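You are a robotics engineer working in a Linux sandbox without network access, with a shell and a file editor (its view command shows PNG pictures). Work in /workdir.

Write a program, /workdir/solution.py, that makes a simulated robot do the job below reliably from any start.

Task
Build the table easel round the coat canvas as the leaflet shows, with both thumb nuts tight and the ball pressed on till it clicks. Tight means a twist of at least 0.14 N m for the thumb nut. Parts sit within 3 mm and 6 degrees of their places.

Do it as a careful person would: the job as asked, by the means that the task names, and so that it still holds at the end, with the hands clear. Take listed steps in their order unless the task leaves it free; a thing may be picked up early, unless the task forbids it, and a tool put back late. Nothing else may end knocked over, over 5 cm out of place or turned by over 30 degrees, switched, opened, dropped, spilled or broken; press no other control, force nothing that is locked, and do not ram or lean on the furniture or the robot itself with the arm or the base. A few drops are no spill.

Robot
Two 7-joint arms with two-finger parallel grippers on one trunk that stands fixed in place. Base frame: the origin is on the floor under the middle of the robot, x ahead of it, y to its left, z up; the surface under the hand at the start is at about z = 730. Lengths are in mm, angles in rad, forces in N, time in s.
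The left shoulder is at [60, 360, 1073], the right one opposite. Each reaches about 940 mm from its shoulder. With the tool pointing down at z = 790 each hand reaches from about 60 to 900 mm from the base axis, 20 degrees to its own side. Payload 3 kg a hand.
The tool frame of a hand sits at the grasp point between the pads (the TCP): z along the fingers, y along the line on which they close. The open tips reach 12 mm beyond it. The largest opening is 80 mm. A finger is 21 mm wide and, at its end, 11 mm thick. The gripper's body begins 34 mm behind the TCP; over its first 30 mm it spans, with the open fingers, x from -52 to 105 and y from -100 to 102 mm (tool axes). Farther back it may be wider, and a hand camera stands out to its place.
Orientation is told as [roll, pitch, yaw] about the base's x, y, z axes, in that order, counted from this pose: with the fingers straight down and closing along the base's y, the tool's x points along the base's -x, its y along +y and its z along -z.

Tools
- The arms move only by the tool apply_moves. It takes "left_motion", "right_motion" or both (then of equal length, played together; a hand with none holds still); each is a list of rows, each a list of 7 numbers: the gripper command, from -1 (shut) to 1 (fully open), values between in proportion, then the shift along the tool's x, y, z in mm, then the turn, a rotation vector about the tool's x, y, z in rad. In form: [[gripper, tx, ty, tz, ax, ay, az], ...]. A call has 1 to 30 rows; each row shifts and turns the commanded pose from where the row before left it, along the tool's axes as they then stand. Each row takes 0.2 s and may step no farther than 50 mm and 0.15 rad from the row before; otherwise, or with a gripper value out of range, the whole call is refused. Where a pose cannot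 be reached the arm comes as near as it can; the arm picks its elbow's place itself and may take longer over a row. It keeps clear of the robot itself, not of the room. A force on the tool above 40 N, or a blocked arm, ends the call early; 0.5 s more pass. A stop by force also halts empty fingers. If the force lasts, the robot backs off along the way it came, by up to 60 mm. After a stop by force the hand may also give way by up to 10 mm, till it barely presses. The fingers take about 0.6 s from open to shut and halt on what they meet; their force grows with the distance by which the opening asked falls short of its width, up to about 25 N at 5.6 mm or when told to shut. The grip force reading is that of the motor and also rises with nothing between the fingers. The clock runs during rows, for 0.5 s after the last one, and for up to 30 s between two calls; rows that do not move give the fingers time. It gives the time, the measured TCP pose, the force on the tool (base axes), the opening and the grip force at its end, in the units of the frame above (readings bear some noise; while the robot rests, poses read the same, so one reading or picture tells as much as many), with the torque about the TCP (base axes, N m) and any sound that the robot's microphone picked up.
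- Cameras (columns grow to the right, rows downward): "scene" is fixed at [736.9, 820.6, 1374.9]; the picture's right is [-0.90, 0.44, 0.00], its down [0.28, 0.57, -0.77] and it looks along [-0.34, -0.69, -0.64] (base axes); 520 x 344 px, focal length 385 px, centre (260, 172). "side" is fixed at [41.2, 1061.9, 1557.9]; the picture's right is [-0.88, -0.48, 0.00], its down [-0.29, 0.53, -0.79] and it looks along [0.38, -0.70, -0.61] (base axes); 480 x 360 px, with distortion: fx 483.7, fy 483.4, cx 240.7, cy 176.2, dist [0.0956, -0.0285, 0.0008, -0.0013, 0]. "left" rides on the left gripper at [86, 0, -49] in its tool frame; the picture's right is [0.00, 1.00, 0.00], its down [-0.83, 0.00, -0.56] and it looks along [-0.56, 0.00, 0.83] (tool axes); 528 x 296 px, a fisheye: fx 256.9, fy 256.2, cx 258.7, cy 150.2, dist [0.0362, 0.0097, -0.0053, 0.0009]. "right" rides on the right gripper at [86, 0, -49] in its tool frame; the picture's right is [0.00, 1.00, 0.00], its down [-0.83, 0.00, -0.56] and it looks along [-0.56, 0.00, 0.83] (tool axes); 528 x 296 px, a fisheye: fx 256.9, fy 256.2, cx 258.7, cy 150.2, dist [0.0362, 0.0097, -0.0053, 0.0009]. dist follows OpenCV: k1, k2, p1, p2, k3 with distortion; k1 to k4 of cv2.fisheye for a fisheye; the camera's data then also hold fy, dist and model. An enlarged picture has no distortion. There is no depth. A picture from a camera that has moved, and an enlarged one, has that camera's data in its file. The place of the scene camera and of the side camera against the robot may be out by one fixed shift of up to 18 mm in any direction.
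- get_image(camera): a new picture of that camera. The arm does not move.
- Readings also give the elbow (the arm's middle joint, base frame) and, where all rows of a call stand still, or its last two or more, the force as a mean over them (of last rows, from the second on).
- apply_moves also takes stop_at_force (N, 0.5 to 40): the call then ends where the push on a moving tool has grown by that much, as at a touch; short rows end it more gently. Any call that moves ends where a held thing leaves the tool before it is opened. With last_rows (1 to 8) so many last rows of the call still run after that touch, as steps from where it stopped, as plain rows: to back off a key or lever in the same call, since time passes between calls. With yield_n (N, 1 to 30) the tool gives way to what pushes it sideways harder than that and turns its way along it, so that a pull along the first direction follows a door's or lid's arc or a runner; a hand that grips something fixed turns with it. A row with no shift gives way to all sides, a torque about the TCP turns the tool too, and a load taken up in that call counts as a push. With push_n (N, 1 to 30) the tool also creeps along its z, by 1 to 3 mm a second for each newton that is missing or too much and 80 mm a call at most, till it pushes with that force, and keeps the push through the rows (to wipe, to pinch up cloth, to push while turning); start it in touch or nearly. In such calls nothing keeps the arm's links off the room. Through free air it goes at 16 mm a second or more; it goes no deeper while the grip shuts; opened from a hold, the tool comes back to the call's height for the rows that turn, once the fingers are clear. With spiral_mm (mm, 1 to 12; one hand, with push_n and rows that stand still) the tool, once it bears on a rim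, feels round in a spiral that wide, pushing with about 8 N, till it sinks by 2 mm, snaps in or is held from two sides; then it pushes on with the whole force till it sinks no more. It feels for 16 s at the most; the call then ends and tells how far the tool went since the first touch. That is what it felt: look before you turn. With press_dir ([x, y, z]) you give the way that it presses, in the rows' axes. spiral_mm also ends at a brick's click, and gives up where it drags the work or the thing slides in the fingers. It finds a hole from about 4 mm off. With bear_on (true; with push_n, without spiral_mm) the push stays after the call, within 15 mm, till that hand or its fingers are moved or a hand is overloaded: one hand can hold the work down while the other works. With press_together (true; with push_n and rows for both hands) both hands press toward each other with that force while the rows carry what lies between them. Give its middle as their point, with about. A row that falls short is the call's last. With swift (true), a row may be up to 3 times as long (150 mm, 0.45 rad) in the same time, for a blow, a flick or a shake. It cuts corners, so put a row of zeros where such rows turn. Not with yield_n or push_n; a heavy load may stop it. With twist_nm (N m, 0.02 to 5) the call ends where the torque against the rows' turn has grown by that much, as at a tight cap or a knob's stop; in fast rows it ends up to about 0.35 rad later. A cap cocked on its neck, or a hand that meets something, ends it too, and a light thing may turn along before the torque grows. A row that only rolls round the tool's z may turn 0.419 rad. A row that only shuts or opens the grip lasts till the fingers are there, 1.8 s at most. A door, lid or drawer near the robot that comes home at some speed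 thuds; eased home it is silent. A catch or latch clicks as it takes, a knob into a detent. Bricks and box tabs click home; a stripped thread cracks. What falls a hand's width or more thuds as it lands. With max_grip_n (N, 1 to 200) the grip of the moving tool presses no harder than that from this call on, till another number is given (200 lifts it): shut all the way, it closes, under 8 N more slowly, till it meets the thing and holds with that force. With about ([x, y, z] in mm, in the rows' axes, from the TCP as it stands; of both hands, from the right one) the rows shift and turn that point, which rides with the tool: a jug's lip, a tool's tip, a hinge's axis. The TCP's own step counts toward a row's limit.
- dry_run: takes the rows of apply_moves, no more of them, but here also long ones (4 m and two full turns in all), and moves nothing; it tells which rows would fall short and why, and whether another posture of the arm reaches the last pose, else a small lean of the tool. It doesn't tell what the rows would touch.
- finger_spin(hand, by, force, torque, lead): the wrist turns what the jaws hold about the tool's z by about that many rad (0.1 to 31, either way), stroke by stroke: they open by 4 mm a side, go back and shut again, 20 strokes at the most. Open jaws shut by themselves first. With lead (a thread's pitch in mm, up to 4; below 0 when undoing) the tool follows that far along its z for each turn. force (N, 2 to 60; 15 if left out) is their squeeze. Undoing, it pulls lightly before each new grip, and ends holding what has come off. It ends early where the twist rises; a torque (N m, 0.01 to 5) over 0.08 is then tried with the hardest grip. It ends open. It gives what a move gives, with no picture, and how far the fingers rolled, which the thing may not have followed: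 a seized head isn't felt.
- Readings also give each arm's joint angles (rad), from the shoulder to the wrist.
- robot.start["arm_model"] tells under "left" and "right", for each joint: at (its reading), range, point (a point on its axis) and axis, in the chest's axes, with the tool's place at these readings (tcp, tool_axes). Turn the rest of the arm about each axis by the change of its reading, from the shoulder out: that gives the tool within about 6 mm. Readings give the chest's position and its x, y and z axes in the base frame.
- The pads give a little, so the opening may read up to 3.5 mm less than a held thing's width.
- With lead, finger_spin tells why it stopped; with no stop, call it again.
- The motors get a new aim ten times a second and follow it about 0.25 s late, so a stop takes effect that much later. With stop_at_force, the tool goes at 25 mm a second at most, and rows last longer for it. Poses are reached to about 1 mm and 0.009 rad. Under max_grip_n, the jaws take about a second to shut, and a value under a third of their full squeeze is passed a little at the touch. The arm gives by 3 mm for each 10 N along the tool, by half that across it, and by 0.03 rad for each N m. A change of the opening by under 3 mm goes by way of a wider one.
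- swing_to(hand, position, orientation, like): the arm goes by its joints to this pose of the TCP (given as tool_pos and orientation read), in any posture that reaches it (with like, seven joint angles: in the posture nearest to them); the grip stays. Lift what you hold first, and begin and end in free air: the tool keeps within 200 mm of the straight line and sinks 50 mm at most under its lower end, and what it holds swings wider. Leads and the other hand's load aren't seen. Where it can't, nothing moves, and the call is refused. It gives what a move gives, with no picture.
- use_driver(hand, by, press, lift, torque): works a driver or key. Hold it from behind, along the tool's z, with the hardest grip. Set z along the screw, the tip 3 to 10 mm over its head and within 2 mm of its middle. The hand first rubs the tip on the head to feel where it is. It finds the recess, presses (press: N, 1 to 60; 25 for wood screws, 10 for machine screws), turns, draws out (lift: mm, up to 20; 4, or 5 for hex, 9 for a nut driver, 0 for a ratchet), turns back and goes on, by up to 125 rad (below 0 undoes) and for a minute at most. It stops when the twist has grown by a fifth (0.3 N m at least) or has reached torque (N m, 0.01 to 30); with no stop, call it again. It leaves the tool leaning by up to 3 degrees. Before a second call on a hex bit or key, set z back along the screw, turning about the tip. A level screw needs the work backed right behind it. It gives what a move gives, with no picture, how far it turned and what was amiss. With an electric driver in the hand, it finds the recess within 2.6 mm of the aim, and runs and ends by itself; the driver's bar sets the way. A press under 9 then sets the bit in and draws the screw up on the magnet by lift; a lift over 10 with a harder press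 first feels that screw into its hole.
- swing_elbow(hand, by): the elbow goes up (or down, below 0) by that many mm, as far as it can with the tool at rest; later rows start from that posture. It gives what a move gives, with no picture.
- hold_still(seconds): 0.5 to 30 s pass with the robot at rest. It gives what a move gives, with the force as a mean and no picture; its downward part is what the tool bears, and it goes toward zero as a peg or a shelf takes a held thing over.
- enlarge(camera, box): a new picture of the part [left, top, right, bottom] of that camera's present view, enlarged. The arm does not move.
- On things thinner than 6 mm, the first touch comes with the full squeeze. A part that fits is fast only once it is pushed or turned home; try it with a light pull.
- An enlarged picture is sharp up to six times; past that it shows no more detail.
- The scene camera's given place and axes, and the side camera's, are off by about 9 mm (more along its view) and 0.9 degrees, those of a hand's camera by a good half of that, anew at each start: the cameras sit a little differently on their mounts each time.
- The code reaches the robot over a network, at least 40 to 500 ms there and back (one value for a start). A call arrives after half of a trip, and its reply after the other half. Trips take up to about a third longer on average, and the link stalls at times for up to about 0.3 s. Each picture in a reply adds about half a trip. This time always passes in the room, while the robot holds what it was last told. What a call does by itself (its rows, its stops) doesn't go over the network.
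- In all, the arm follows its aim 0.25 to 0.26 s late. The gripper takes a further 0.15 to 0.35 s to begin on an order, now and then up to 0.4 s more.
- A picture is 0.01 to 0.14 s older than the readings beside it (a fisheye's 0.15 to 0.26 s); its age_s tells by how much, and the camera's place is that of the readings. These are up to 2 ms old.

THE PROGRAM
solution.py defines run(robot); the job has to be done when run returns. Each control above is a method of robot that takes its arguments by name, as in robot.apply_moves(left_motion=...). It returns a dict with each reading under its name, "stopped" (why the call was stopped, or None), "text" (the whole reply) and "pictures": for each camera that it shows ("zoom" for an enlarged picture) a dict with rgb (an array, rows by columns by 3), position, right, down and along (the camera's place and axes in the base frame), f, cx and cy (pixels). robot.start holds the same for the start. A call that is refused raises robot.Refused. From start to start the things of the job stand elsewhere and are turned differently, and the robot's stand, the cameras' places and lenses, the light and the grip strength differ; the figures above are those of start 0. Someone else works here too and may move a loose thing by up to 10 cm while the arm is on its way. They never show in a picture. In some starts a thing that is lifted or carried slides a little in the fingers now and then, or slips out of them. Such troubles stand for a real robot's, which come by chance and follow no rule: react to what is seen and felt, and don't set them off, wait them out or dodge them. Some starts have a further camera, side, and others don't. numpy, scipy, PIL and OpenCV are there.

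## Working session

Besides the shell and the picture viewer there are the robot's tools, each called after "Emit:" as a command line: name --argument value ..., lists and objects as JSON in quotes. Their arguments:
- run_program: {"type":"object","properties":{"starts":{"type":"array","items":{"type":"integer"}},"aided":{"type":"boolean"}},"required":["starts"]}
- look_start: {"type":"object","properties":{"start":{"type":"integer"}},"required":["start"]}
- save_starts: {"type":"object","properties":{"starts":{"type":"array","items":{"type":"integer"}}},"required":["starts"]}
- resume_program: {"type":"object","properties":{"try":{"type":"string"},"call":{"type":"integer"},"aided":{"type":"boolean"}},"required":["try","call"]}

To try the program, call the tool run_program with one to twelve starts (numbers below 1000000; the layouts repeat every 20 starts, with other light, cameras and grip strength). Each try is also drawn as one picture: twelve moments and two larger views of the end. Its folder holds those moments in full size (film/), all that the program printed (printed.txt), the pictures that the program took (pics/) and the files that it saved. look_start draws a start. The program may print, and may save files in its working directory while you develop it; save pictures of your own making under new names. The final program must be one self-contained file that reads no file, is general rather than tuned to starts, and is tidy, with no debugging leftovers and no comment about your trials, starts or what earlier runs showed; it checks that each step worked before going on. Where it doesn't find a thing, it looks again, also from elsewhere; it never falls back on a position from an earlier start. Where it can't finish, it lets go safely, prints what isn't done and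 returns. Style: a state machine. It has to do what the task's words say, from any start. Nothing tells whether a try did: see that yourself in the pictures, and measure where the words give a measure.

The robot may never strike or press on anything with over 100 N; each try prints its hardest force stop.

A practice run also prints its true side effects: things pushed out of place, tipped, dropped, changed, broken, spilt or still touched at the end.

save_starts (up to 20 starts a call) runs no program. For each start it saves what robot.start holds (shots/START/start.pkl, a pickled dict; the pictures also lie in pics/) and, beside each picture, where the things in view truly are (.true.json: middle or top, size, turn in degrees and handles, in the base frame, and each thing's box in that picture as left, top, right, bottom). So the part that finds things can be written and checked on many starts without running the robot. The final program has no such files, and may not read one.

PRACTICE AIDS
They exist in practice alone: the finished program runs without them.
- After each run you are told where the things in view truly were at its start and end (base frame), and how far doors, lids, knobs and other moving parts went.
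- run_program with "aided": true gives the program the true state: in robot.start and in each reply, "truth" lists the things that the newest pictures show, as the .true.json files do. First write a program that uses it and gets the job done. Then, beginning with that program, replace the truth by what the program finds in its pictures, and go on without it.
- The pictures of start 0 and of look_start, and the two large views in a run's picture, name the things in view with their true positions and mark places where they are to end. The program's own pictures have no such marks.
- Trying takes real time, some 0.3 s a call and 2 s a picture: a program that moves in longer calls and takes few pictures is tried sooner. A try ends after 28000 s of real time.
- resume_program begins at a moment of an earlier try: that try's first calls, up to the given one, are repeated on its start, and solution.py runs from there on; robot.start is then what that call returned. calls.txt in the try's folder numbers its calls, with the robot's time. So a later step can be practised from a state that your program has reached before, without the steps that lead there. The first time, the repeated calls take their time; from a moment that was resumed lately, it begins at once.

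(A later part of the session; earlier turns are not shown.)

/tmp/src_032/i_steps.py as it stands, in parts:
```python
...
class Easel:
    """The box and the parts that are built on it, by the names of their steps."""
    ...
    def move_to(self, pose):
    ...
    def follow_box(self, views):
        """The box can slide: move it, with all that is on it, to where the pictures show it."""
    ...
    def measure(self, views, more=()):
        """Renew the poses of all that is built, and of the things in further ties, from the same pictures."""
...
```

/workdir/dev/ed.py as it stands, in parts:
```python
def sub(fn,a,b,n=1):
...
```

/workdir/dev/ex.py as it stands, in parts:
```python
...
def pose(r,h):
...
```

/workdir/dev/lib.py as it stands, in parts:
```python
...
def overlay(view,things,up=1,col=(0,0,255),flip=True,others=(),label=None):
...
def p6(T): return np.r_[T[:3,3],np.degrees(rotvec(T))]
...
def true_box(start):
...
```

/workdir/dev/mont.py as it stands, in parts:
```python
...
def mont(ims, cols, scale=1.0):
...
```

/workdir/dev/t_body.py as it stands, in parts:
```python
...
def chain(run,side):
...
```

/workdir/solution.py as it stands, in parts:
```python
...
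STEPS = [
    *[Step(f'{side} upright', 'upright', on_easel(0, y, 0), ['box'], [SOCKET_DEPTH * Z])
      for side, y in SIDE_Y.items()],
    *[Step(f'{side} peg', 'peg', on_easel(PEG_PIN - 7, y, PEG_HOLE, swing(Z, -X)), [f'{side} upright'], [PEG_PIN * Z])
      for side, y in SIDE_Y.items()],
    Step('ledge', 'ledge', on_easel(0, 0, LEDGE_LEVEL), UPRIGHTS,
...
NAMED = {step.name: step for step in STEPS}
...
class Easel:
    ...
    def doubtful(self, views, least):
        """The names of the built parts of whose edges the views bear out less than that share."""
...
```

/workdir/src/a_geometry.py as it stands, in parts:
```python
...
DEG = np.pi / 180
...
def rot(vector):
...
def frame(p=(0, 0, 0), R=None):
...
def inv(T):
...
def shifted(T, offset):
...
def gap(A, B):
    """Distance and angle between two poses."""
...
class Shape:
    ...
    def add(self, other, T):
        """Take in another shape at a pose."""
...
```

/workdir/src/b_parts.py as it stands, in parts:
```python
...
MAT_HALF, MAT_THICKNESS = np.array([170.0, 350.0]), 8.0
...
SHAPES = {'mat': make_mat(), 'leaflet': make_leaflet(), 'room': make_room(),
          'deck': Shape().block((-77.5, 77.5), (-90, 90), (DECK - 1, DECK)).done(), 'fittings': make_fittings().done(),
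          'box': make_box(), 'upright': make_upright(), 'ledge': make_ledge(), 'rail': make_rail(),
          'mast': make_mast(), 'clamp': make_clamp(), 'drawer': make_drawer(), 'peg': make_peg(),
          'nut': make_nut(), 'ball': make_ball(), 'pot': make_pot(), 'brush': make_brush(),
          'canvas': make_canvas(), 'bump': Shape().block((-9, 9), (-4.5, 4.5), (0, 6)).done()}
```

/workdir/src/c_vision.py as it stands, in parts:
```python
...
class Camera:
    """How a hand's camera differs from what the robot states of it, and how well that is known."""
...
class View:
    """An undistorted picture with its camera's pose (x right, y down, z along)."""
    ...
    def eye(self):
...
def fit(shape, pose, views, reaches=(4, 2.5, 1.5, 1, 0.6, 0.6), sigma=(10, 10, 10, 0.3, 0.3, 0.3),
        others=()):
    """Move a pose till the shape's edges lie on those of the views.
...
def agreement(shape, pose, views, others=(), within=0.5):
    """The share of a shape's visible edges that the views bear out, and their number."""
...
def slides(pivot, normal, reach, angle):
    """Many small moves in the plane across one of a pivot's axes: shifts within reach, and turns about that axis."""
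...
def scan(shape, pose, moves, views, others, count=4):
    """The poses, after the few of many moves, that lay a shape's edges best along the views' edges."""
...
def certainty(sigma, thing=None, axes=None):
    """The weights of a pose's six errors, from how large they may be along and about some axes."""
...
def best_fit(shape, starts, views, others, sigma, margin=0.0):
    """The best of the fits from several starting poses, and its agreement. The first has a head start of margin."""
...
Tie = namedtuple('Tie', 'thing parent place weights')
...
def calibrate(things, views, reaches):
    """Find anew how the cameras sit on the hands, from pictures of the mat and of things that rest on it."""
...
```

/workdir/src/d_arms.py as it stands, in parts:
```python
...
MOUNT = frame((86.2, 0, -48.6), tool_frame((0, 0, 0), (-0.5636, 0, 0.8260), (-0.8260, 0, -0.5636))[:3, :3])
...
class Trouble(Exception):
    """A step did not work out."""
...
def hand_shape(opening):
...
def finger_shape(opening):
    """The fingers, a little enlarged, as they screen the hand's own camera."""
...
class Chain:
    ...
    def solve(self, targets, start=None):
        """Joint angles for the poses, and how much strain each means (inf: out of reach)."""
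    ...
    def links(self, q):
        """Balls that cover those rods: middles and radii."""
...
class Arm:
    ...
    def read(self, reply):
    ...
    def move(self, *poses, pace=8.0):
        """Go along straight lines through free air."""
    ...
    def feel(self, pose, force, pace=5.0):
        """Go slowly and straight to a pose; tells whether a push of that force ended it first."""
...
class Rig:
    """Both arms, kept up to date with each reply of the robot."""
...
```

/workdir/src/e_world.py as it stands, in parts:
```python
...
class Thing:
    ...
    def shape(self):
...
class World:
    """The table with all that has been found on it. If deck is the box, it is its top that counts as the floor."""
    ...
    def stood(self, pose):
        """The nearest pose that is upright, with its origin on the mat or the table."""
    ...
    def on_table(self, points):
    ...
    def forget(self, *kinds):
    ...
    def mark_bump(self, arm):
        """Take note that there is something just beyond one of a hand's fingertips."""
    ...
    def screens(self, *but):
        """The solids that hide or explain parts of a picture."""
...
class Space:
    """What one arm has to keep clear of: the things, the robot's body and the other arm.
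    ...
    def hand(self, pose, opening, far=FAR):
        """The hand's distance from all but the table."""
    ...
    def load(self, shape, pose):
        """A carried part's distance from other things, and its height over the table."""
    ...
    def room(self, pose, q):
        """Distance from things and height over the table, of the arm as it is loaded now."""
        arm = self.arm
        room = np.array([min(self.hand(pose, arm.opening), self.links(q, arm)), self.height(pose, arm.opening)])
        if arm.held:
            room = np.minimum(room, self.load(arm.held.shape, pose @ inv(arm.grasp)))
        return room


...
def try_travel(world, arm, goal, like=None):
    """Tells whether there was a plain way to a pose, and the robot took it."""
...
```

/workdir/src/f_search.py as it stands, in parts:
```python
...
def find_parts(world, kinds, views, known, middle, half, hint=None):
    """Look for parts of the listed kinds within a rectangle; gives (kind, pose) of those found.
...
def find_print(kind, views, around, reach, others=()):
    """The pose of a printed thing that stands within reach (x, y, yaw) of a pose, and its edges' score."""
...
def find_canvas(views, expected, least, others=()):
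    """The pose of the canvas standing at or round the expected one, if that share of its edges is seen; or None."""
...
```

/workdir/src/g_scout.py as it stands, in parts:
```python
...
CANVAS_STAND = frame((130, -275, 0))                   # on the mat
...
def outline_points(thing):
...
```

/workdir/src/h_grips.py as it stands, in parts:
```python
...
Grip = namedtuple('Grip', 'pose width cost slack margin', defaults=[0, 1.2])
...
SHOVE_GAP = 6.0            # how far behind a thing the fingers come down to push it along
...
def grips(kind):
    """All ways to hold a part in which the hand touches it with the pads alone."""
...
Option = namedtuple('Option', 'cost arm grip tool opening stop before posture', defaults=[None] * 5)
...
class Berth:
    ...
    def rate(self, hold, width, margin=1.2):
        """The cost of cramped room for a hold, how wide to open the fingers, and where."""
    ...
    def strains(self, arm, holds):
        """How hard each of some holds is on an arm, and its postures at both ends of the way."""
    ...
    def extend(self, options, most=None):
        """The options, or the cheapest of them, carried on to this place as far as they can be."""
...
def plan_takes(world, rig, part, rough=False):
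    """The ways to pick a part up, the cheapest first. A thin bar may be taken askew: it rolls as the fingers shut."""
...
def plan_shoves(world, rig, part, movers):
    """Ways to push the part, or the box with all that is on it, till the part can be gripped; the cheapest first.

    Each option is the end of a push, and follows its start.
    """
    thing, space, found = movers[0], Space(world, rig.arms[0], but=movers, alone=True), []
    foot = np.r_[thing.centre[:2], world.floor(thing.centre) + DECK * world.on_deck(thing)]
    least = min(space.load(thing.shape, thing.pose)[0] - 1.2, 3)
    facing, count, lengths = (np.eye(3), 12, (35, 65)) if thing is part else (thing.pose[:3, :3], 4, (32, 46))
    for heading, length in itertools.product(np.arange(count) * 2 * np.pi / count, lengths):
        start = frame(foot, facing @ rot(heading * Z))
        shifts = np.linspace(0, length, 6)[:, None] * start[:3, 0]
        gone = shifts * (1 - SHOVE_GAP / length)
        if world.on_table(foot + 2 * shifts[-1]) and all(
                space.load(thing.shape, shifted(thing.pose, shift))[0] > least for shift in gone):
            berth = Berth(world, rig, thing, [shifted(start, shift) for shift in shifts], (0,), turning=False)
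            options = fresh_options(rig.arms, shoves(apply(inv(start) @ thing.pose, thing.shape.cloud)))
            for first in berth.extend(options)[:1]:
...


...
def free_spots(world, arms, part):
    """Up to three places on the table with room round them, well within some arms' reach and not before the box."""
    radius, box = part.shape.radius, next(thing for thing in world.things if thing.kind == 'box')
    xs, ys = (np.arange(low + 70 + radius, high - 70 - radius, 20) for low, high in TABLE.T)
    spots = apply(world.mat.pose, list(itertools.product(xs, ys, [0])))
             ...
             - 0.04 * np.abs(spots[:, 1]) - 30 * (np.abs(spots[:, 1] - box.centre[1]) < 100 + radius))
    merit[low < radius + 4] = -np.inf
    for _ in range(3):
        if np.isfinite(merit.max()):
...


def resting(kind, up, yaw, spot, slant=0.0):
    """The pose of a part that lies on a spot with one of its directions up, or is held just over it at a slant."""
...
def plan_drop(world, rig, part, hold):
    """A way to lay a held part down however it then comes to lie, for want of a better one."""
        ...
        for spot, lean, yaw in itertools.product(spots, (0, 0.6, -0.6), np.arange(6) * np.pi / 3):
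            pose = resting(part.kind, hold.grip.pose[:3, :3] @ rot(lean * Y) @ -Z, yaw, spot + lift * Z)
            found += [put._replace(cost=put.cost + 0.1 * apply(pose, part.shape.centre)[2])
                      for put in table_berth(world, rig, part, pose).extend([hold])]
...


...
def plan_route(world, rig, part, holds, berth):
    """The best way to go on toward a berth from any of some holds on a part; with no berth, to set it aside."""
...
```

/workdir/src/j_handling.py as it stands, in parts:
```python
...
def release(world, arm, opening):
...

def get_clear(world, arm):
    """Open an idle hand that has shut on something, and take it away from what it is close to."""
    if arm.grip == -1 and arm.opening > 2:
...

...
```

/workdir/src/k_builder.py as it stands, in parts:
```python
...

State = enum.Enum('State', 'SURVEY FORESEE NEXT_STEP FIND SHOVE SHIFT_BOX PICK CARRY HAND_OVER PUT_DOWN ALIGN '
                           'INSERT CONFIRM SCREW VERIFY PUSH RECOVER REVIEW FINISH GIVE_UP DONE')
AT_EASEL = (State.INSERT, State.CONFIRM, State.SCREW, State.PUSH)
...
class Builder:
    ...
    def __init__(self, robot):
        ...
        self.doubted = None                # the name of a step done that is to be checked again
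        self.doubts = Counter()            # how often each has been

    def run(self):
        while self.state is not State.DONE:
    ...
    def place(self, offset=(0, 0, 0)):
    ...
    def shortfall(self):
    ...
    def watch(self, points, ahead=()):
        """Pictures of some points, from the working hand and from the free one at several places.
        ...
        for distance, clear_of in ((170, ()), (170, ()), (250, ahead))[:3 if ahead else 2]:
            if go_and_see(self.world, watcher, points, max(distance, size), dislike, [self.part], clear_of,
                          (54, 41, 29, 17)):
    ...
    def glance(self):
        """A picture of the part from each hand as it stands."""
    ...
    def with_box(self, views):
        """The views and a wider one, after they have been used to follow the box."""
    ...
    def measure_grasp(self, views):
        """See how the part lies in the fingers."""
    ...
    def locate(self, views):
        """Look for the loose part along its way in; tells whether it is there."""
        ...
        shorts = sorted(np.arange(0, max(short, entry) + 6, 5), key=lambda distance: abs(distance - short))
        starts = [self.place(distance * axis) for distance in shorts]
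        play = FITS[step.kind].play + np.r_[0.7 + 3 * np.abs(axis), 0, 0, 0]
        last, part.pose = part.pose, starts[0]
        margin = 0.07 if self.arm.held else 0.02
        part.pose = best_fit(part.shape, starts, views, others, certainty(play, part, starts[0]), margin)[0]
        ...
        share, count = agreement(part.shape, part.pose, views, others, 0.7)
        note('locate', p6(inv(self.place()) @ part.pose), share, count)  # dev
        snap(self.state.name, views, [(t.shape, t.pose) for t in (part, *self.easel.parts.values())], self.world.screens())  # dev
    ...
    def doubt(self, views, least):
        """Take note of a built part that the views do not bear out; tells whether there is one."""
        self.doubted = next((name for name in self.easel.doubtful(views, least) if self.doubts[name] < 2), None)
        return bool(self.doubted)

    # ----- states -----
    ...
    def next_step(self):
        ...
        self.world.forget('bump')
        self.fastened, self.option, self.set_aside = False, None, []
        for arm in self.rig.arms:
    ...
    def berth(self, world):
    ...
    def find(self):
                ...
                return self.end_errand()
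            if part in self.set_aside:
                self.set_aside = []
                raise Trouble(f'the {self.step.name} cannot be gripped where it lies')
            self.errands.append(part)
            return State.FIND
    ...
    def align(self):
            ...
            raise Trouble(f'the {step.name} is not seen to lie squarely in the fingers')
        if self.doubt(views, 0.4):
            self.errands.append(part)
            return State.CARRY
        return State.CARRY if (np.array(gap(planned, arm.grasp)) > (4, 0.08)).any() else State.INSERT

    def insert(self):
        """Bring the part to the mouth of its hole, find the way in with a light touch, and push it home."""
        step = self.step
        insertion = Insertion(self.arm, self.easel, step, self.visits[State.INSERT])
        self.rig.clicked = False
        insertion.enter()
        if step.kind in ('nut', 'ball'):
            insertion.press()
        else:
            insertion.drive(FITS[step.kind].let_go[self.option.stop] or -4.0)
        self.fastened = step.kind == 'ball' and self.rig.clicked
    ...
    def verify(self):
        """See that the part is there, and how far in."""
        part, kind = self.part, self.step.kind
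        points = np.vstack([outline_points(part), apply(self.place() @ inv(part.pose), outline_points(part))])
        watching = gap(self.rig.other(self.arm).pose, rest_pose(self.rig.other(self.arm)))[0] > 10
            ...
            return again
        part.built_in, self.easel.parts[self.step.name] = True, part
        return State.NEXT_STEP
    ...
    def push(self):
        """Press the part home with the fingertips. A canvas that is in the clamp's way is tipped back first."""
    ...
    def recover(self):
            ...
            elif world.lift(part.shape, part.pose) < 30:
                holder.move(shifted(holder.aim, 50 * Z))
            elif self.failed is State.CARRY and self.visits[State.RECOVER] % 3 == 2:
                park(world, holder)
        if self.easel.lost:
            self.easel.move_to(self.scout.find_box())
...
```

```bash
cd /workdir && cat > dev/recon.py <<'E'
exec(open('/workdir/dev/lib.py').read())
def pic(run,n,cam,opening=80):
    f=f'/workdir/runs/{run}/pics/{n:03d}_zoom'; p=json.load(open(f+'.json')); p['rgb']=cv2.imread(f+'.png')[:,:,::-1].copy()
    v=View(p,cam); v.tool=v.given@inv(MOUNT); v.screens=[(finger_shape(opening),v.tool)]; v.n=n; return v
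def numbers(run): return sorted(int(os.path.basename(f).split('_')[0]) for f in glob.glob(f'/workdir/runs/{run}/pics/*_zoom.png'))
def calibrated(run,start):
    ns=numbers(run); L,R=Camera(),Camera(); b=true_box(start)
    views=[pic(run,n,L) for n in ns[4:10]]+[pic(run,n,R) for n in ns[10:16]]+[pic(run,n,R) for n in ns[16:23]]+[pic(run,n,L) for n in ns[23:30]]
    w=World(); w.mat=w.add('mat',frame(b+(-47.5,0,0))); w.add('room',w.mat.pose); box=w.add('box',frame(b))
    calibrate([w.mat],views,(16,12,10,8,6,4,3,2)); calibrate([w.mat,box],views,(10,8,6,5,4,3,3,2,2,1.5,1,1))
    print('box',p6(box.pose),[round(agreement(box.shape,box.pose,[v for v in views if v.camera is c],within=0.7)[0],2) for c in (L,R)],p6(L.offset),p6(R.offset))
    w.add('leaflet',find_print('leaflet',views,w.mat.pose@frame((240,0,-MAT_THICKNESS)),(72,150,21))[1])
    return w,box,L,R,views
E
cat > dev/r140.py <<'E'
exec(open('/workdir/dev/recon.py').read())
run='048_start140'
w,box,L,R,sv=calibrated(run,140)
e=Easel(w,box)
for s in STEPS[:9]:
    t=w.add(s.kind,box.pose@s.place); t.built_in=True; e.parts[s.name]=t
stand=find_canvas(sv,w.mat.pose@CANVAS_STAND,0.5); print('stand',p6(stand))
v864=pic(run,864,L,32); planned=inv(stand)@v864.tool@frame(60*Z); print('planned',p6(planned))
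views=[pic(run,873,L,15)]+[pic(run,n,R,60) for n in (878,881,885,886)]
tool=views[0].tool
for v in views[1:]: v.screens.append((hand_shape(15),tool))
part=w.add('canvas',tool@inv(planned)); others=w.screens(part)
pickle.dump((p6(planned)),open('/tmp/x.pkl','wb'))
play=certainty((4,0.2,4,0.003,0.07,0.003),part,tool)
starts=[part.pose,*scan(part.shape,part.pose,slides(tool,Y,21,0.3),views[:4],others)]
for s in starts:
    f=fit(part.shape,s,views[:4],(4,3,2,1.5,1),play,others)
    print(p6(inv(tool)@s@planned),'->',p6(inv(tool)@f@planned),agreement(part.shape,f,views[:4],others,0.7))
part.pose,share=best_fit(part.shape,starts,views[:4],others,play,0.06)
e.follow_box(views); e.measure(views,[Tie(part,None,part.pose,play)])
print('joint',p6(inv(tool)@part.pose@planned),gap(planned,inv(part.pose)@tool),agreement(part.shape,part.pose,views[:4],others,0.7))
print({n:np.round(agreement(p.shape,p.pose,views[:4],w.screens(p),0.7),2) for n,p in e.parts.items()})
cv2.imwrite('/workdir/view/r140.png',mont([overlay(v,[(t.shape,t.pose) for t in (part,*e.parts.values())],others=()) for v in views[:4]],2))
E
OPENBLAS_NUM_THREADS=1 python3 dev/r140.py 2>&1 | cut -c1-400
```

```text
box [587.86 180.15 737.87   0.    -0.     0.06] [np.float64(0.88), np.float64(0.84)] [ 5.1  -6.44 -1.08  0.49  0.48 -0.28] [ 0.67 -0.4   2.77  0.26  0.12  0.2 ]
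stand [670.69 -95.53 737.43  -0.03  -0.15   0.62]
planned [  0.08  35.85 141.95 117.49 115.6  -20.74]
[ 0. -0. -0.  0. -0. -0.] -> [ 1.01 -0.06 -0.44  0.59  0.18  1.15] (np.float64(0.7727107558367239), 504)
[ 3.  0. -0.  0. -0.  0.] -> [ 1.1  -0.05 -0.41  0.59  0.14  1.14] (np.float64(0.7711355210924152), 504)
[-3.   -0.   -0.   -0.    2.46 -0.  ] -> [ 0.89 -0.07 -0.53  0.59  0.23  1.16] (np.float64(0.7698305995350014), 504)
[ 6.    0.    3.    0.   -2.46  0.  ] -> [ 1.38 -0.01 -0.09  0.63 -0.1   1.15] (np.float64(0.7802277876769281), 488)
[ 3.    0.   -0.   -0.    2.46 -0.  ] -> [ 1.01 -0.07 -0.45  0.59  0.18  1.15] (np.float64(0.7705419815238704), 504)
box [ 0.23  0.02  0.1  -0.    0.    0.  ] 0.7677435365738644 1510
easel [588.15 180.28 737.87   0.     0.     0.1 ] [array([-0.12, -0.06, -0.02]), array([-0.07, -0.13,  0.01]), array([-0.07, -0.02, -0.07]), array([ 0.04,  0.01, -0.03]), array([ 0.05,  0.01, -0.02])]
joint [ 1.24 -0.04 -0.82  0.59 -0.17  1.05] (np.float64(1.4844485414099131), np.float64(0.021268660046231125)) (np.float64(0.7985041363888041), 485)
{'box': array([  0.88, 958.  ]), 'right upright': array([  0.82, 290.  ]), 'left upright': array([  0.81, 115.  ]), 'right peg': array([ 0.75, 15.  ]), 'left peg': array([ 0.77, 15.  ]), 'ledge': array([  0.82, 884.  ]), 'head rail': array([  0.82, 425.  ]), 'right thumb nut': array([  0.87, 315.  ]), 'left thumb nut': array([  0.91, 144.  ]), 'mast': array([  0.69, 292.  ])}
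```

```bash
cd /workdir && cat >> dev/r140.py <<'E'
true_grasp=inv(part.pose)@tool; print('true grasp',p6(true_grasp))
near=sorted(grips('canvas'),key=lambda g:gap(g.pose,true_grasp)[0]+100*gap(g.pose,true_grasp)[1])[:3]
for g in near: print(p6(g.pose),gap(g.pose,true_grasp))
w.things.remove(part)
iv=[pic(run,853,R,60),pic(run,856,R,60)]
share,pose=find_print('canvas',iv,w.stood(stand),(6,6,3),w.screens()); print('inspect',share,p6(pose))
p2=fit(SHAPES['canvas'],pose,[*iv,v864],(2,1.5,1,0.7),(2,2,1,0.003,0.003,0.03),w.screens()); print('last look',p6(p2),p6(inv(p2)@v864.tool@frame(60*Z)))
import types
rig=Rig(types.SimpleNamespace(start=pickle.load(open('/workdir/shots/0/start.pkl','rb'))))
for kind,c in (('drawer',(576,-210,746)),('pot',(474,-166,753)),('clamp',(385,-29,746)),('ball',(795,-88,742))): w.add(kind,frame(np.array(c)-SHAPES[kind].centre))
w.add('brush',frame((593,-45,751)))
w.things.append(part); arm=rig.arms[0]; arm.held=part; arm.grasp=true_grasp; arm.width=16; arm.opening=15
for name,G in (('true',true_grasp),('nominal',near[0].pose)):
    hold=Option(0,arm,Grip(G,16,0,margin=0.2)); berth=e.berth(w,rig,NAMED['canvas'],part)
    print(name,[o.cost for o in berth.extend([hold])],berth.rate(G,16,0.2),berth.strains(arm,G[None])[0])
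    r=plan_route(w,rig,part,[hold],None); print(' errand',r.cost,r.by)
    try: d=plan_drop(w,rig,part,hold); print(' drop',d.cost,p6(d.tool@inv(G)))
    except Trouble as t: print(t)
print(list(free_spots(w,[arm],part)))
E
OPENBLAS_NUM_THREADS=1 python3 dev/r140.py 2>&1 | cut -c1-300 | tail -18
```

```text
[ 3.    0.   -0.   -0.    2.46 -0.  ] -> [ 1.01 -0.07 -0.45  0.59  0.18  1.15] (np.float64(0.7705419815238704), 504)
box [ 0.23  0.02  0.1  -0.    0.    0.  ] 0.7677435365738644 1510
easel [588.15 180.28 737.87   0.     0.     0.1 ] [array([-0.12, -0.06, -0.02]), array([-0.07, -0.13,  0.01]), array([-0.07, -0.02, -0.07]), array([ 0.04,  0.01, -0.03]), array([ 0.05,  0.01, -0.02])]
joint [ 1.24 -0.04 -0.82  0.59 -0.17  1.05] (np.float64(1.4844485414099131), np.float64(0.021268660046231125)) (np.float64(0.7985041363888041), 485)
{'box': array([  0.88, 958.  ]), 'right upright': array([  0.82, 290.  ]), 'left upright': array([  0.81, 115.  ]), 'right peg': array([ 0.75, 15.  ]), 'left peg': array([ 0.77, 15.  ]), 'ledge': array([  0.82, 884.  ]), 'head rail': array([  0.82, 425.  ]), 'right thumb nut': array([  0.87, 315.  ]
true grasp [  0.13  34.41 141.6  116.25 116.72 -20.13]
[  0.    34.   141.87 116.4  116.4  -20.53] (np.float64(0.5044335310734582), np.float64(0.00632067815585392))
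[  0.    34.   145.37 116.4  116.4  -20.53] (np.float64(3.7946523638773244), np.float64(0.00632067815585392))
[  0.    34.   148.17 116.4  116.4  -20.53] (np.float64(6.584476688622015), np.float64(0.00632067815585392))
inspect 0.7774848770649093 [669.41 -94.08 737.65  -0.06  -0.03  -0.2 ]
last look [669.98 -94.15 738.    -0.09   0.13  -0.73] [ -0.73  34.34 141.41 116.   116.75 -20.13]
true [np.float64(0.014701155053943276)] (0.0, 26, 0) [0.01]
 errand 30.0 None
 drop 82.83090263908731 [ 490.87 -473.83  742.23  -14.62    0.04   -0.  ]
nominal [np.float64(0.014989009297463248)] (0.0, 26, 0) [0.01]
 errand 30.0 None
 drop 82.82758919578757 [ 490.93 -473.53  742.02  -14.38    0.      0.  ]
[array([ 490.93, -454.91,  729.61]), array([ 630.93, -454.69,  729.61]), array([ 810.8 , -374.42,  729.61])]
```

```bash
cd /workdir && python3 - <<'E'
import glob,re
for f in sorted(glob.glob('runs/0[34]*/log.txt')):
    st=''
    for l in open(f,errors='ignore'):
        m=re.search(r'== (\S+) (\S+)',l)
        if m: st=m.group(1)+' '+m.group(2)
        if ' shares ' in l:
            low=[x for x in re.findall(r'([a-z ]+):([\d.]+)/(\d+)',l.split(' shares ')[1]) if float(x[1])<0.5 and int(x[2])>=30]
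            if low: print(f[5:-8],st,low)
E
```

```text
034_start40 clamp ALIGN [('mast', '0.31', '237')]
040_start104 pot ALIGN [('drawer', '0.12', '54')]
041_start120 brush ALIGN [('canvas', '0.38', '143')]
041_start121 right_thumb_nut ALIGN [('ledge', '0.38', '30')]
```

```bash
cd /workdir && python3 - <<'E'
import glob,cv2,sys,numpy as np
fs=sorted(glob.glob('/workdir/runs/048_start135/pics/*.png'),key=lambda f:int(f.split('/')[-1].split('_')[0]))
print([f.split('/')[-1][:3] for f in fs[-62:]])
fs=fs[-46:-30]
ims=[]
for f in fs:
    im=cv2.imread(f)[::-1,::-1]; im=cv2.resize(im,(320,320)); cv2.putText(im,f.split('/')[-1][:3],(5,20),0,0.6,(0,255,255),2); ims.append(im)
cv2.imwrite('/workdir/view/f135.png',np.vstack([np.hstack(ims[i:i+4]) for i in (0,4,8,12)]))
E
```

```text
['749', '754', '759', '765', '773', '777', '778', '781', '782', '785', '786', '789', '790', '793', '794', '797', '798', '801', '802', '806', '807', '810', '811', '814', '815', '818', '819', '822', '823', '826', '827', '830', '831', '834', '835', '839', '840', '843', '844', '847', '848', '851', '852', '855', '856', '859', '860', '863', '864', '867', '868', '871', '872', '876', '877', '880', '881', '884', '885', '888', '889', '892']
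```

View /workdir/view/f135.png

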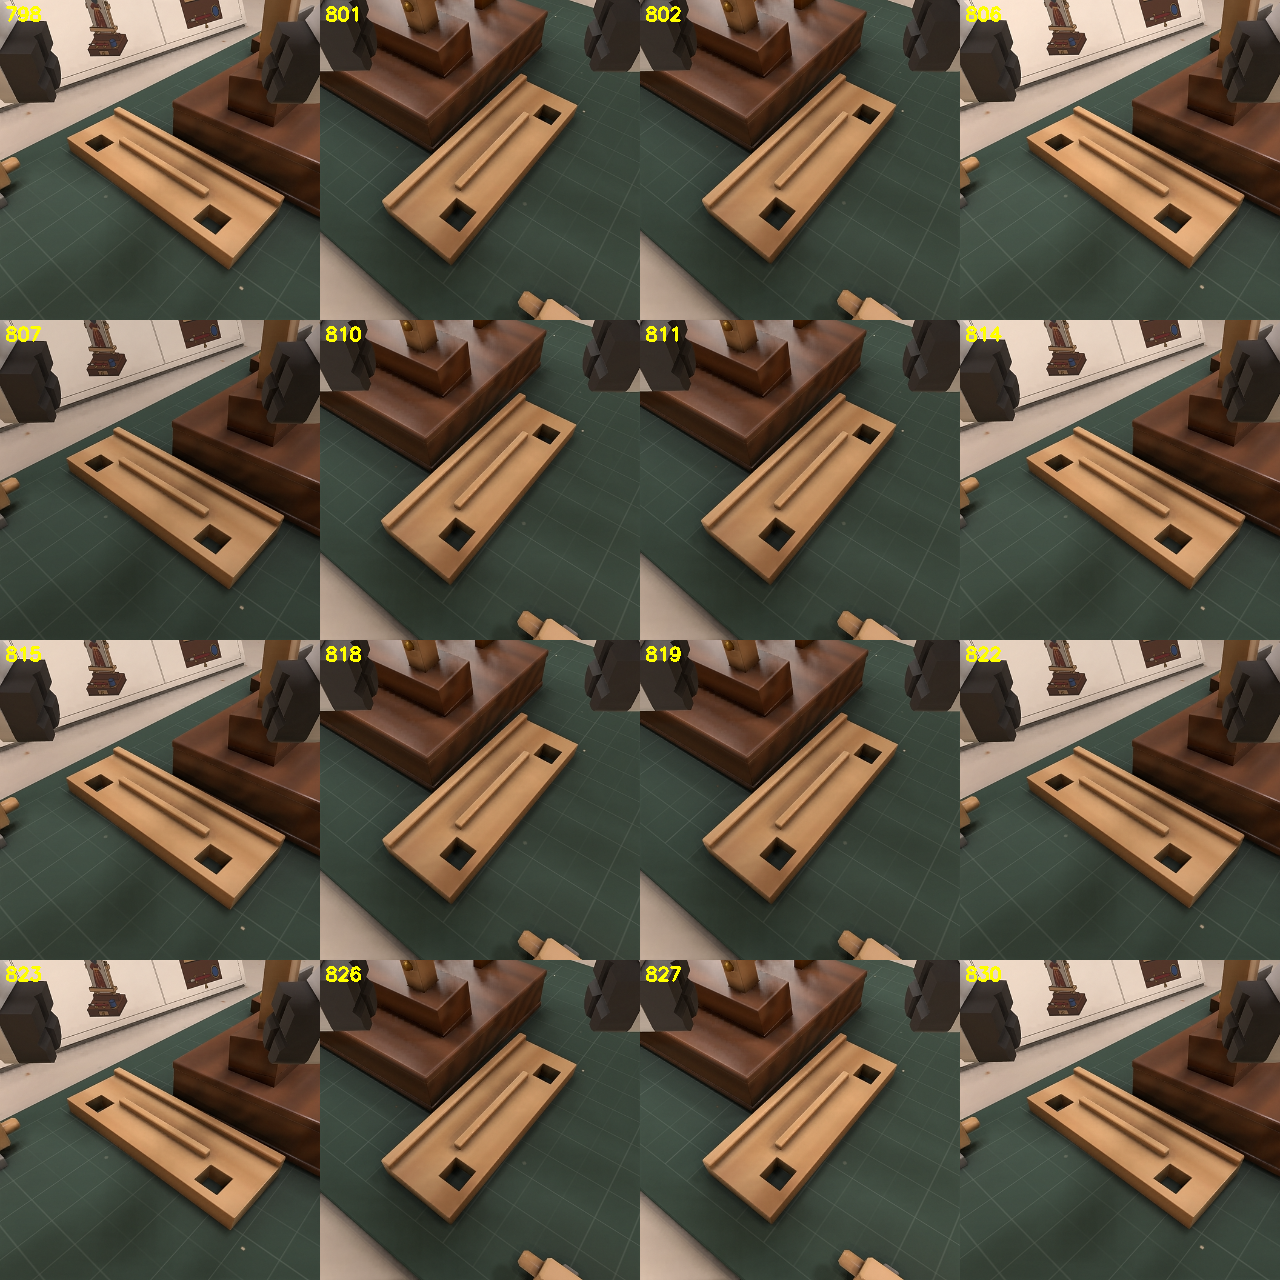

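```bash
cd /workdir && python3 - <<'E'
import glob,cv2,sys,numpy as np
fs=sorted(glob.glob('/workdir/runs/048_start135/pics/*.png'),key=lambda f:int(f.split('/')[-1].split('_')[0]))
fs=fs[-68:-56]
ims=[]
for f in fs:
    im=cv2.imread(f)[::-1,::-1]; im=cv2.resize(im,(320,320)); cv2.putText(im,f.split('/')[-1][:3],(5,20),0,0.6,(0,255,255),2); ims.append(im)
cv2.imwrite('/workdir/view/f135.png',np.vstack([np.hstack(ims[i:i+4]) for i in (0,4,8)]))
E
sed -n 665,735p runs/048_start135/calls.txt | awk '{printf "%s:%s:%s ", $1,$2,substr($4,1,3)}'
```

```text
665:1647.6:hol 666:1647.9:enl 667:1650.6:app 668:1653.0:app 669:1655.6:app 670:1658.8:swi 671:1661.8:swi 672:1663.3:hol 673:1663.6:enl 674:1664.1:enl 675:1666.9:swi 676:1668.3:hol 677:1668.6:enl 678:1669.1:enl 679:1671.8:swi 680:1673.2:hol 681:1673.5:enl 682:1674.0:enl 683:1677.7:swi 684:1680.8:swi 685:1682.2:hol 686:1682.5:enl 687:1683.0:enl 688:1685.9:swi 689:1687.3:hol 690:1687.7:enl 691:1688.2:enl 692:1690.1:swi 693:1691.5:hol 694:1691.8:enl 695:1692.4:enl 696:1714.2:swi 697:1716.3:swi 698:1719.8:swi 699:1721.2:hol 700:1721.5:enl 701:1723.6:swi 702:1726.5:swi 703:1728.4:swi 704:1729.8:hol 705:1730.2:enl 706:1735.1:app 707:1737.2:swi 708:1740.2:swi 709:1741.6:swi 710:1743.0:hol 711:1743.4:enl 712:1746.0:app 713:1748.5:app 714:1751.0:app 715:1753.7:swi 716:1755.7:swi 717:1757.7:swi 718:1759.1:hol 719:1759.5:enl 720:1763.1:swi 721:1764.6:hol 722:1764.9:enl 723:1778.5:enl 724:1782.1:swi 725:1783.5:hol 726:1783.8:enl 727:1788.9:enl 728:1792.4:swi 729:1793.8:hol 730:1794.2:enl 731:1798.7:enl 732:1802.1:swi 733:1803.5:hol 734:1803.9:enl 735:1820.0:enl 
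```

View /workdir/view/f135.png

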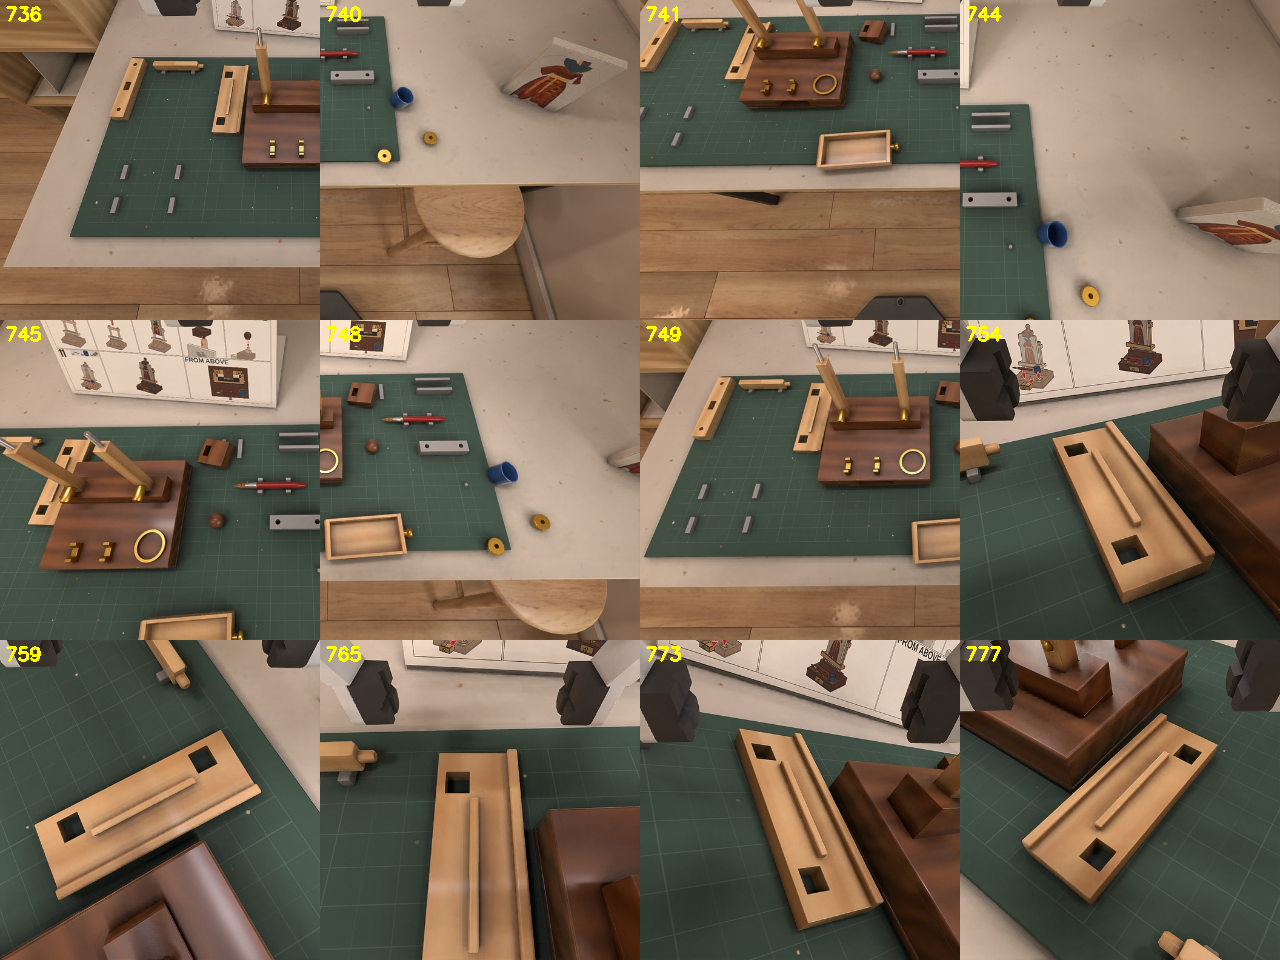

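```bash
cd /workdir && cat > dev/r135.py <<'E'
exec(open('/workdir/dev/recon.py').read())
import types
run='048_start135'
w,box,L,R,sv=calibrated(run,135)
print('leaflet',p6(w.things[-1].pose))
views=[pic(run,n,L,60) for n in (754,759,773,777)]+[pic(run,765,L,62)]
box.pose=frame((701.7,131,738)); e=Easel(w,box)
for s in STEPS[:4]:
    t=w.add(s.kind,box.pose@s.place); t.built_in=True; e.parts[s.name]=t
e.move_to(fit(box.shape,box.pose,views,(4,3,2,1.5,1),(4,4,0.05,1e-4,1e-4,0.03))); print('box',p6(box.pose))
(k,P),=find_parts(w,['ledge'],views,w.screens(),np.array([757,255,746.]),(110,110)); ledge=w.add(k,P); print('ledge',p6(P),ledge.centre)
wide=[pic(run,n,L,60) for n in (731,732,735,736) if n in numbers(run)]+[pic(run,n,R,60) for n in (740,741,744,745,748,749)]
w.add('canvas',frame((641,-484,730),rot(-29*DEG*Z)))
for k,P in find_parts(w,['rail','mast','clamp','drawer','pot','brush','nut','nut','ball'],wide,w.screens(),np.array([760,20,738.]),(300,560)): print(k,w.add(k,P).centre)
rig=Rig(types.SimpleNamespace(start=pickle.load(open('/workdir/shots/15/start.pkl','rb'))))
arm=rig.arms[0]
for n in (722,765,720,719,721,723,718,717):
    if n in numbers(run):
        tool=pic(run,n,L).tool@frame(60*Z); print(n,'tool',p6(tool),tool[:3,2],'in ledge',p6(inv(ledge.pose)@tool))
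        for t in w.things:
            sp=Space(World([t],w.mat),arm,alone=True); d=[min(sp.hand(tool@frame(-o*Z),op) for o in (0,10,20,40)) for op in (58,62,67)]
            if min(d)<25: print('   ',t.kind,np.round(d,1))
        print('    links',Space(w,arm,alone=True).links(arm.chain.solve(tool)[0][0],arm),arm.chain.solve(tool))
pickle.dump(([(t.kind,t.pose,t.built_in) for t in w.things],),open('/workdir/dev/w135.pkl','wb'))
t=time.time(); takes=plan_takes(w,rig,ledge); print(len(takes),time.time()-t)
for o in takes[:6]: print(round(o.cost,2),o.arm.side,o.opening,p6(o.grip.pose))
E
OPENBLAS_NUM_THREADS=1 python3 dev/r135.py 2>&1 | grep -v -E '^(hole|knob|lay)' | cut -c1-300; ls runs/048_start135/pics | grep png | sed -n '/^69/p;/^7[0-3]/p' | tr '\n' ' '
```

```text
box [737.58 130.15 738.7    0.     0.     0.15] [np.float64(0.9), np.float64(0.9)] [ 1.02  3.95  5.58 -0.19 -0.21 -0.12] [-0.76 -0.68  0.2  -0.21  0.66  0.67]
leaflet [915.67 106.29 730.16   0.2   -0.07  -5.48]
box [702.1  129.33 738.15   0.    -0.     0.41]
ledge [757.55 267.13 737.62  -0.21  -0.15  88.28] [757.14 254.64 745.98]
drawer [540.63  -0.19 750.14]
rail [777.23 456.38 747.27]
mast [824.78 366.36 754.71]
pot [ 635.89 -233.01  749.39]
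clamp [798.76  -0.27 749.86]
brush [742.08 -94.67 752.33]
nut [ 559.49 -277.67  737.41]
nut [ 525.4  -191.73  745.08]
ball [688.94 -13.97 750.14]
765 tool [ 801.7   253.53  755.48   -2.53 -169.98   -0.22] [-0.17  0.01 -0.98] in ledge [ -12.27  -44.61   17.67 -121.92 -121.95  -10.95]
    box [9.3 9.3 9.2]
    ledge [3.3 5.3 7.8]
    mast [15.8 14.5 13.2]
    links 25.73197379548195 (array([[0.14, 1.24, 0.  , 0.86, 0.02, 1.21, 0.1 ]]), array([0.04]))
719 tool [ 801.62  253.22  755.41 -178.99    2.9    15.65] [-0.17  0.01 -0.98] in ledge [ -12.59  -44.54   17.6  -121.7   121.98   10.7 ]
    box [9.1 9.1 9. ]
    peg [23.6 23.6 23.6]
    ledge [3.4 5.4 7.9]
    mast [16.1 14.8 13.4]
    links 25.3688851023835 (array([[ 0.13,  1.24,  0.02,  0.86,  0.  ,  1.21, -3.04]]), array([0.04]))
4 2.151045799255371
2.7 left 67 [ -12.5   -45.     17.94 -122.05  122.05   10.68]
2.72 left 67 [ -12.5   -45.     17.94 -122.05 -122.05  -10.68]
3.4 left 67 [ -12.5   -45.     19.64 -122.05  122.05   10.68]
3.41 left 67 [ -12.5   -45.     19.64 -122.05 -122.05  -10.68]
690_zoom.png 708_zoom.png 712_zoom.png 719_zoom.png 726_zoom.png 727_zoom.png 730_zoom.png 731_zoom.png 735_zoom.png 736_zoom.png 
```

```bash
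cd /workdir && cat dev/ed.py; cp -r src dev/src_048; python3 - <<'E'
exec(open('/workdir/dev/ed.py').read())
# longer pushes, tried only when the short ones do not help
sub('h_grips','''    facing, count, lengths = (np.eye(3), 12, (35, 65)) if thing is part else (thing.pose[:3, :3], 4, (32, 46))
    for heading, length in itertools.product(np.arange(count) * 2 * np.pi / count, lengths):
        start = frame(foot, facing @ rot(heading * Z))
        shifts = np.linspace(0, length, 6)[:, None] * start[:3, 0]
        gone = shifts * (1 - SHOVE_GAP / length)
        if world.on_table(foot + 2 * shifts[-1]) and all(
                space.load(thing.shape, shifted(thing.pose, shift))[0] > least for shift in gone):
''','''    facing, count, lengths = (np.eye(3), 12, (35, 65, 100, 140)) if thing is part else (thing.pose[:3, :3], 4, (32, 46))
    for length, heading in itertools.product(lengths, np.arange(count) * 2 * np.pi / count):
        if length > 65 and any(push.cost < 7 for push in found):
            break
        start = frame(foot, facing @ rot(heading * Z))
        shifts = np.linspace(0, length, max(6, length // 13))[:, None] * start[:3, 0]
        gone = shifts * (1 - SHOVE_GAP / length)
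        if world.on_table(foot + shifts[-1] + 60 * start[:3, 0]) and all(
                space.load(thing.shape, shifted(thing.pose, shift))[0] > least for shift in gone):
''')
# spots for putting down
sub('h_grips','''    radius, box = part.shape.radius, next(thing for thing in world.things if thing.kind == 'box')
''','''    radius = np.ptp(part.shape.vertices[:, 1]) / 2 if part.kind == 'canvas' else part.shape.radius
    box = next(thing for thing in world.things if thing.kind == 'box')
''')
sub('h_grips','''    merit[low < radius + 4] = -np.inf
''','''    merit[reach > 760] -= 200
    merit[low < radius + 4] = -np.inf
''')
sub('h_grips','''            pose = resting(part.kind, hold.grip.pose[:3, :3] @ rot(lean * Y) @ -Z, yaw, spot + lift * Z)
''','''            up = Z if part.kind == 'canvas' else hold.grip.pose[:3, :3] @ rot(lean * Y) @ -Z
            pose = resting(part.kind, up, yaw + lean / 2 * (part.kind == 'canvas'), spot + lift * Z)
''')
E
grep -n 'self.locate\|self.watch(\|def watch\|def locate' src/k_builder.py | cut -c1-170
```

```text
def sub(fn,a,b,n=1):
    fn='/workdir/src/'+fn.replace('.py','')+'.py' if '/' not in fn else fn
    s=open(fn).read(); assert s.count(a)>=1,(fn,a[:60]); open(fn,'w').write(s.replace(a,b) if n==0 else s.replace(a,b,n))
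def cut(fn,a,b,new):
    """replace from the start of a up to (not including) b; b=None: to the end"""
    fn='/workdir/src/'+fn.replace('.py','')+'.py' if '/' not in fn else fn
    s=open(fn).read(); i=s.index(a); j=len(s) if b is None else s.index(b,i+1); open(fn,'w').write(s[:i]+new+s[j:])
56:    def watch(self, points, ahead=()):
82:    def watch_way(self):
88:        return self.watch(np.vstack([outline_points(self.part), entry]), ahead)
123:    def locate(self, views):
146:        if not self.locate(views):
308:        self.measure_grasp(self.watch(outline_points(part)))
387:        if not (watching and self.locate(self.glance())) and not self.locate(self.watch(points)):
```

```bash
cd /workdir && python3 - <<'E'
exec(open('/workdir/dev/ed.py').read())
sub('h_grips',"resting(part.kind, up, yaw + lean / 2 * (part.kind == 'canvas'), spot + lift * Z)","resting(part.kind, up, yaw, spot + lift * Z)")
K='k_builder'
sub(K,"""HAND_OVER PUT_DOWN ALIGN '
                           'INSERT CONFIRM""","""HAND_OVER PUT_DOWN ALIGN '
                           'RECHECK INSERT CONFIRM""")
sub(K,'''        self.doubts = Counter()            # how often each has been
''','''        self.doubts = Counter()            # how often each has been
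        self.trusted = []                  # those that a close look has borne out, in the present step
''')
sub(K,'''    def watch(self, points, ahead=()):
        """Pictures of some points, from the working hand and from the free one at several places.

        They are chosen to tell best where things are across the part's way in. The free hand ends
        well clear of the poses ahead of the working one.
        """
''','''    def watch(self, points, subject, ahead=()):
        """Pictures of some points of a subject, from the working hand and from the free one at several places.

        They are chosen to tell best where things are across the part's way in. The free hand ends
        well clear of the poses ahead of the working one.
        """
''')
sub(K,"dislike, [self.part], clear_of,","dislike, [subject], clear_of,")
sub(K,"self.watch(np.vstack([outline_points(self.part), entry]), ahead)","self.watch(np.vstack([outline_points(self.part), entry]), self.part, ahead)")
sub(K,"self.measure_grasp(self.watch(outline_points(part)))","self.measure_grasp(self.watch(outline_points(part), part))")
sub(K,'''    def locate(self, views):
        """Look for the loose part along its way in; tells whether it is there."""
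        part, step, views = self.part, self.step, self.with_box(views)
        others, axis''','''    def locate(self, step, part, views):
        """Look for a step's part along its way in; tells whether it is there."""
        views = self.with_box(views)
        others, axis''')
sub(K,"starts = [self.place(distance * axis) for distance in shorts]","starts = [self.easel.place(step, distance * axis) for distance in shorts]")
sub(K,"margin = 0.07 if self.arm.held else 0.02","margin = 0.07 if part is self.arm.held else 0.02")
sub(K,"note('locate', p6(inv(self.place()) @ part.pose)","note('locate', p6(inv(self.easel.place(step)) @ part.pose)")
sub(K,"if not self.locate(views):","if not self.locate(step, self.part, views):")
sub(K,'''        part, kind = self.part, self.step.kind
        points = np''','''        step, part, kind = self.step, self.part, self.step.kind
        points = np''')
sub(K,'''        if not (watching and self.locate(self.glance())) and not self.locate(self.watch(points)):
''','''        if not (watching and self.locate(step, part, self.glance())
                or self.locate(step, part, self.watch(points, part))):
''')
sub(K,"part.built_in, self.easel.parts[self.step.name] = True, part","part.built_in, self.easel.parts[step.name] = True, part")
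sub(K,'''        self.doubted = next((name for name in self.easel.doubtful(views, least) if self.doubts[name] < 2), None)
''','''        self.doubted = next((name for name in self.easel.doubtful(views, least)
                             if self.doubts[name] < 2 and name not in self.trusted), None)
''')
sub(K,"self.fastened, self.option, self.set_aside = False, None, []","self.fastened, self.option, self.set_aside, self.trusted = False, None, [], []")
sub(K,'''        if self.doubt(views, 0.4):
            self.errands.append(part)
            return State.CARRY
        return State.CARRY if (np.array(gap(planned, arm.grasp)) > (4, 0.08)).any() else State.INSERT
''','''        if self.doubt(views, 0.4):
            return State.RECHECK
        return State.CARRY if (np.array(gap(planned, arm.grasp)) > (4, 0.08)).any() else State.INSERT

    def recheck(self):
        """Look closely at a built part that is in doubt. If it is amiss, the held one is set aside for the time."""
        step, part = NAMED[self.doubted], self.easel.parts[self.doubted]
        views = self.watch(outline_points(part), part)
        if self.locate(step, part, views) and self.easel.shortfall(step, part) < 2.5:
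            self.trusted.append(step.name)
            self.doubted = None
        else:
            self.errands.append(self.part)
        return State.CARRY
''')
sub(K,'''                holder.move(shifted(holder.aim, 50 * Z))
''','''                holder.move(shifted(holder.aim, 50 * Z))
                if self.failed is State.PUT_DOWN:
                    self.measure_grasp(self.watch(outline_points(part), part))
''')
sub(K,'''            if part in self.set_aside:
                self.set_aside = []
''','''            if part in self.set_aside:
                self.set_aside = []
                self.world.forget('bump')
''')
sub(K,'''                if arm.held:
                    arm.feel(shifted(arm.aim, -500 * Z), 3)
                    release(self.world, arm, arm.width + 10)
''','''                if arm.held:
                    lower_anyhow(self.world, arm)
''')
sub('j_handling','''def get_clear(world, arm):
''','''def lower_anyhow(world, arm):
    """Take a held part over the table just as it hangs, lower it till it touches, and let it go."""
    for spot in (*free_spots(world, [arm], arm.held), world.mat.pose[:3, 3]):
        if try_travel(world, arm, shifted(arm.pose, (spot - arm.held.centre) * (1, 1, 0))):
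            break
    if not world.on_table(arm.held.centre):
        raise Trouble(f'the {arm.held.kind} cannot be brought over the table')
    arm.feel(shifted(arm.aim, -500 * Z), 3)
    release(world, arm, arm.width + 10)


def get_clear(world, arm):
''')
E
cat > dev/t135.py <<'E'
exec(open('/workdir/dev/lib.py').read())
import types
note=lambda *a:None
T,=pickle.load(open('/workdir/dev/w135.pkl','rb'))
rig=Rig(types.SimpleNamespace(start=pickle.load(open('/workdir/shots/15/start.pkl','rb'))))
w=World()
for k,P,b in T: w.add(k,P).built_in=b
w.mat=w.things[0]; ledge=next(t for t in w.things if t.kind=='ledge')
arm=rig.arms[0]; take=plan_takes(w,rig,ledge)[0]; arm.pose=take.tool@frame(-8*Z); arm.opening=67; w.mark_bump(arm)
print(len(plan_takes(w,rig,ledge)))
t=time.time(); r=plan_shoves(w,rig,ledge,[ledge]); print(len(r),time.time()-t)
for o in r[:5]: print(round(o.cost,2),round(o.before.cost,2),o.arm.side,p6(o.before.tool),o.tool[:3,3],o.tool[:3,2])
E
export OPENBLAS_NUM_THREADS=1; python3 dev/t135.py; python3 dev/r140.py 2>&1 | cut -c1-200 | tail -7
```

```text
0
4 5.035425186157227
8.31 5.83 left [856.41 248.36 758.48 117.56 117.56 -18.62] [716.41 248.36 758.48] [-0.   -0.31 -0.95]
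30.72 0.72 left [846.41 254.64 755.82 180.    -0.     0.  ] [811.41 254.64 755.82] [ 0.  0. -1.]
31.7 1.7 left [ 855.56  259.23  756.85 -172.15  -46.13   -9.02] [790.56 259.23 756.85] [ 0.09  0.05 -0.99]
35.83 5.83 left [856.41 248.36 758.48 117.56 117.56 -18.62] [756.41 248.36 758.48] [-0.   -0.31 -0.95]
true [np.float64(0.014701155053943276)] (0.0, 26, 0) [0.01]
 errand 3.320742480653988 stopover
 drop 81.11434170681154 [ 450.16 -275.46  729.61    0.      0.      0.  ]
nominal [np.float64(0.014989009297463248)] (0.0, 26, 0) [0.01]
 errand 3.320706748307029 stopover
 drop 81.11649664348626 [ 450.16 -275.46  729.61    0.      0.      0.  ]
[array([569.1 , 424.72, 737.61]), array([469.77, -15.43, 737.61]), array([ 450.16, -275.46,  729.61])]
```

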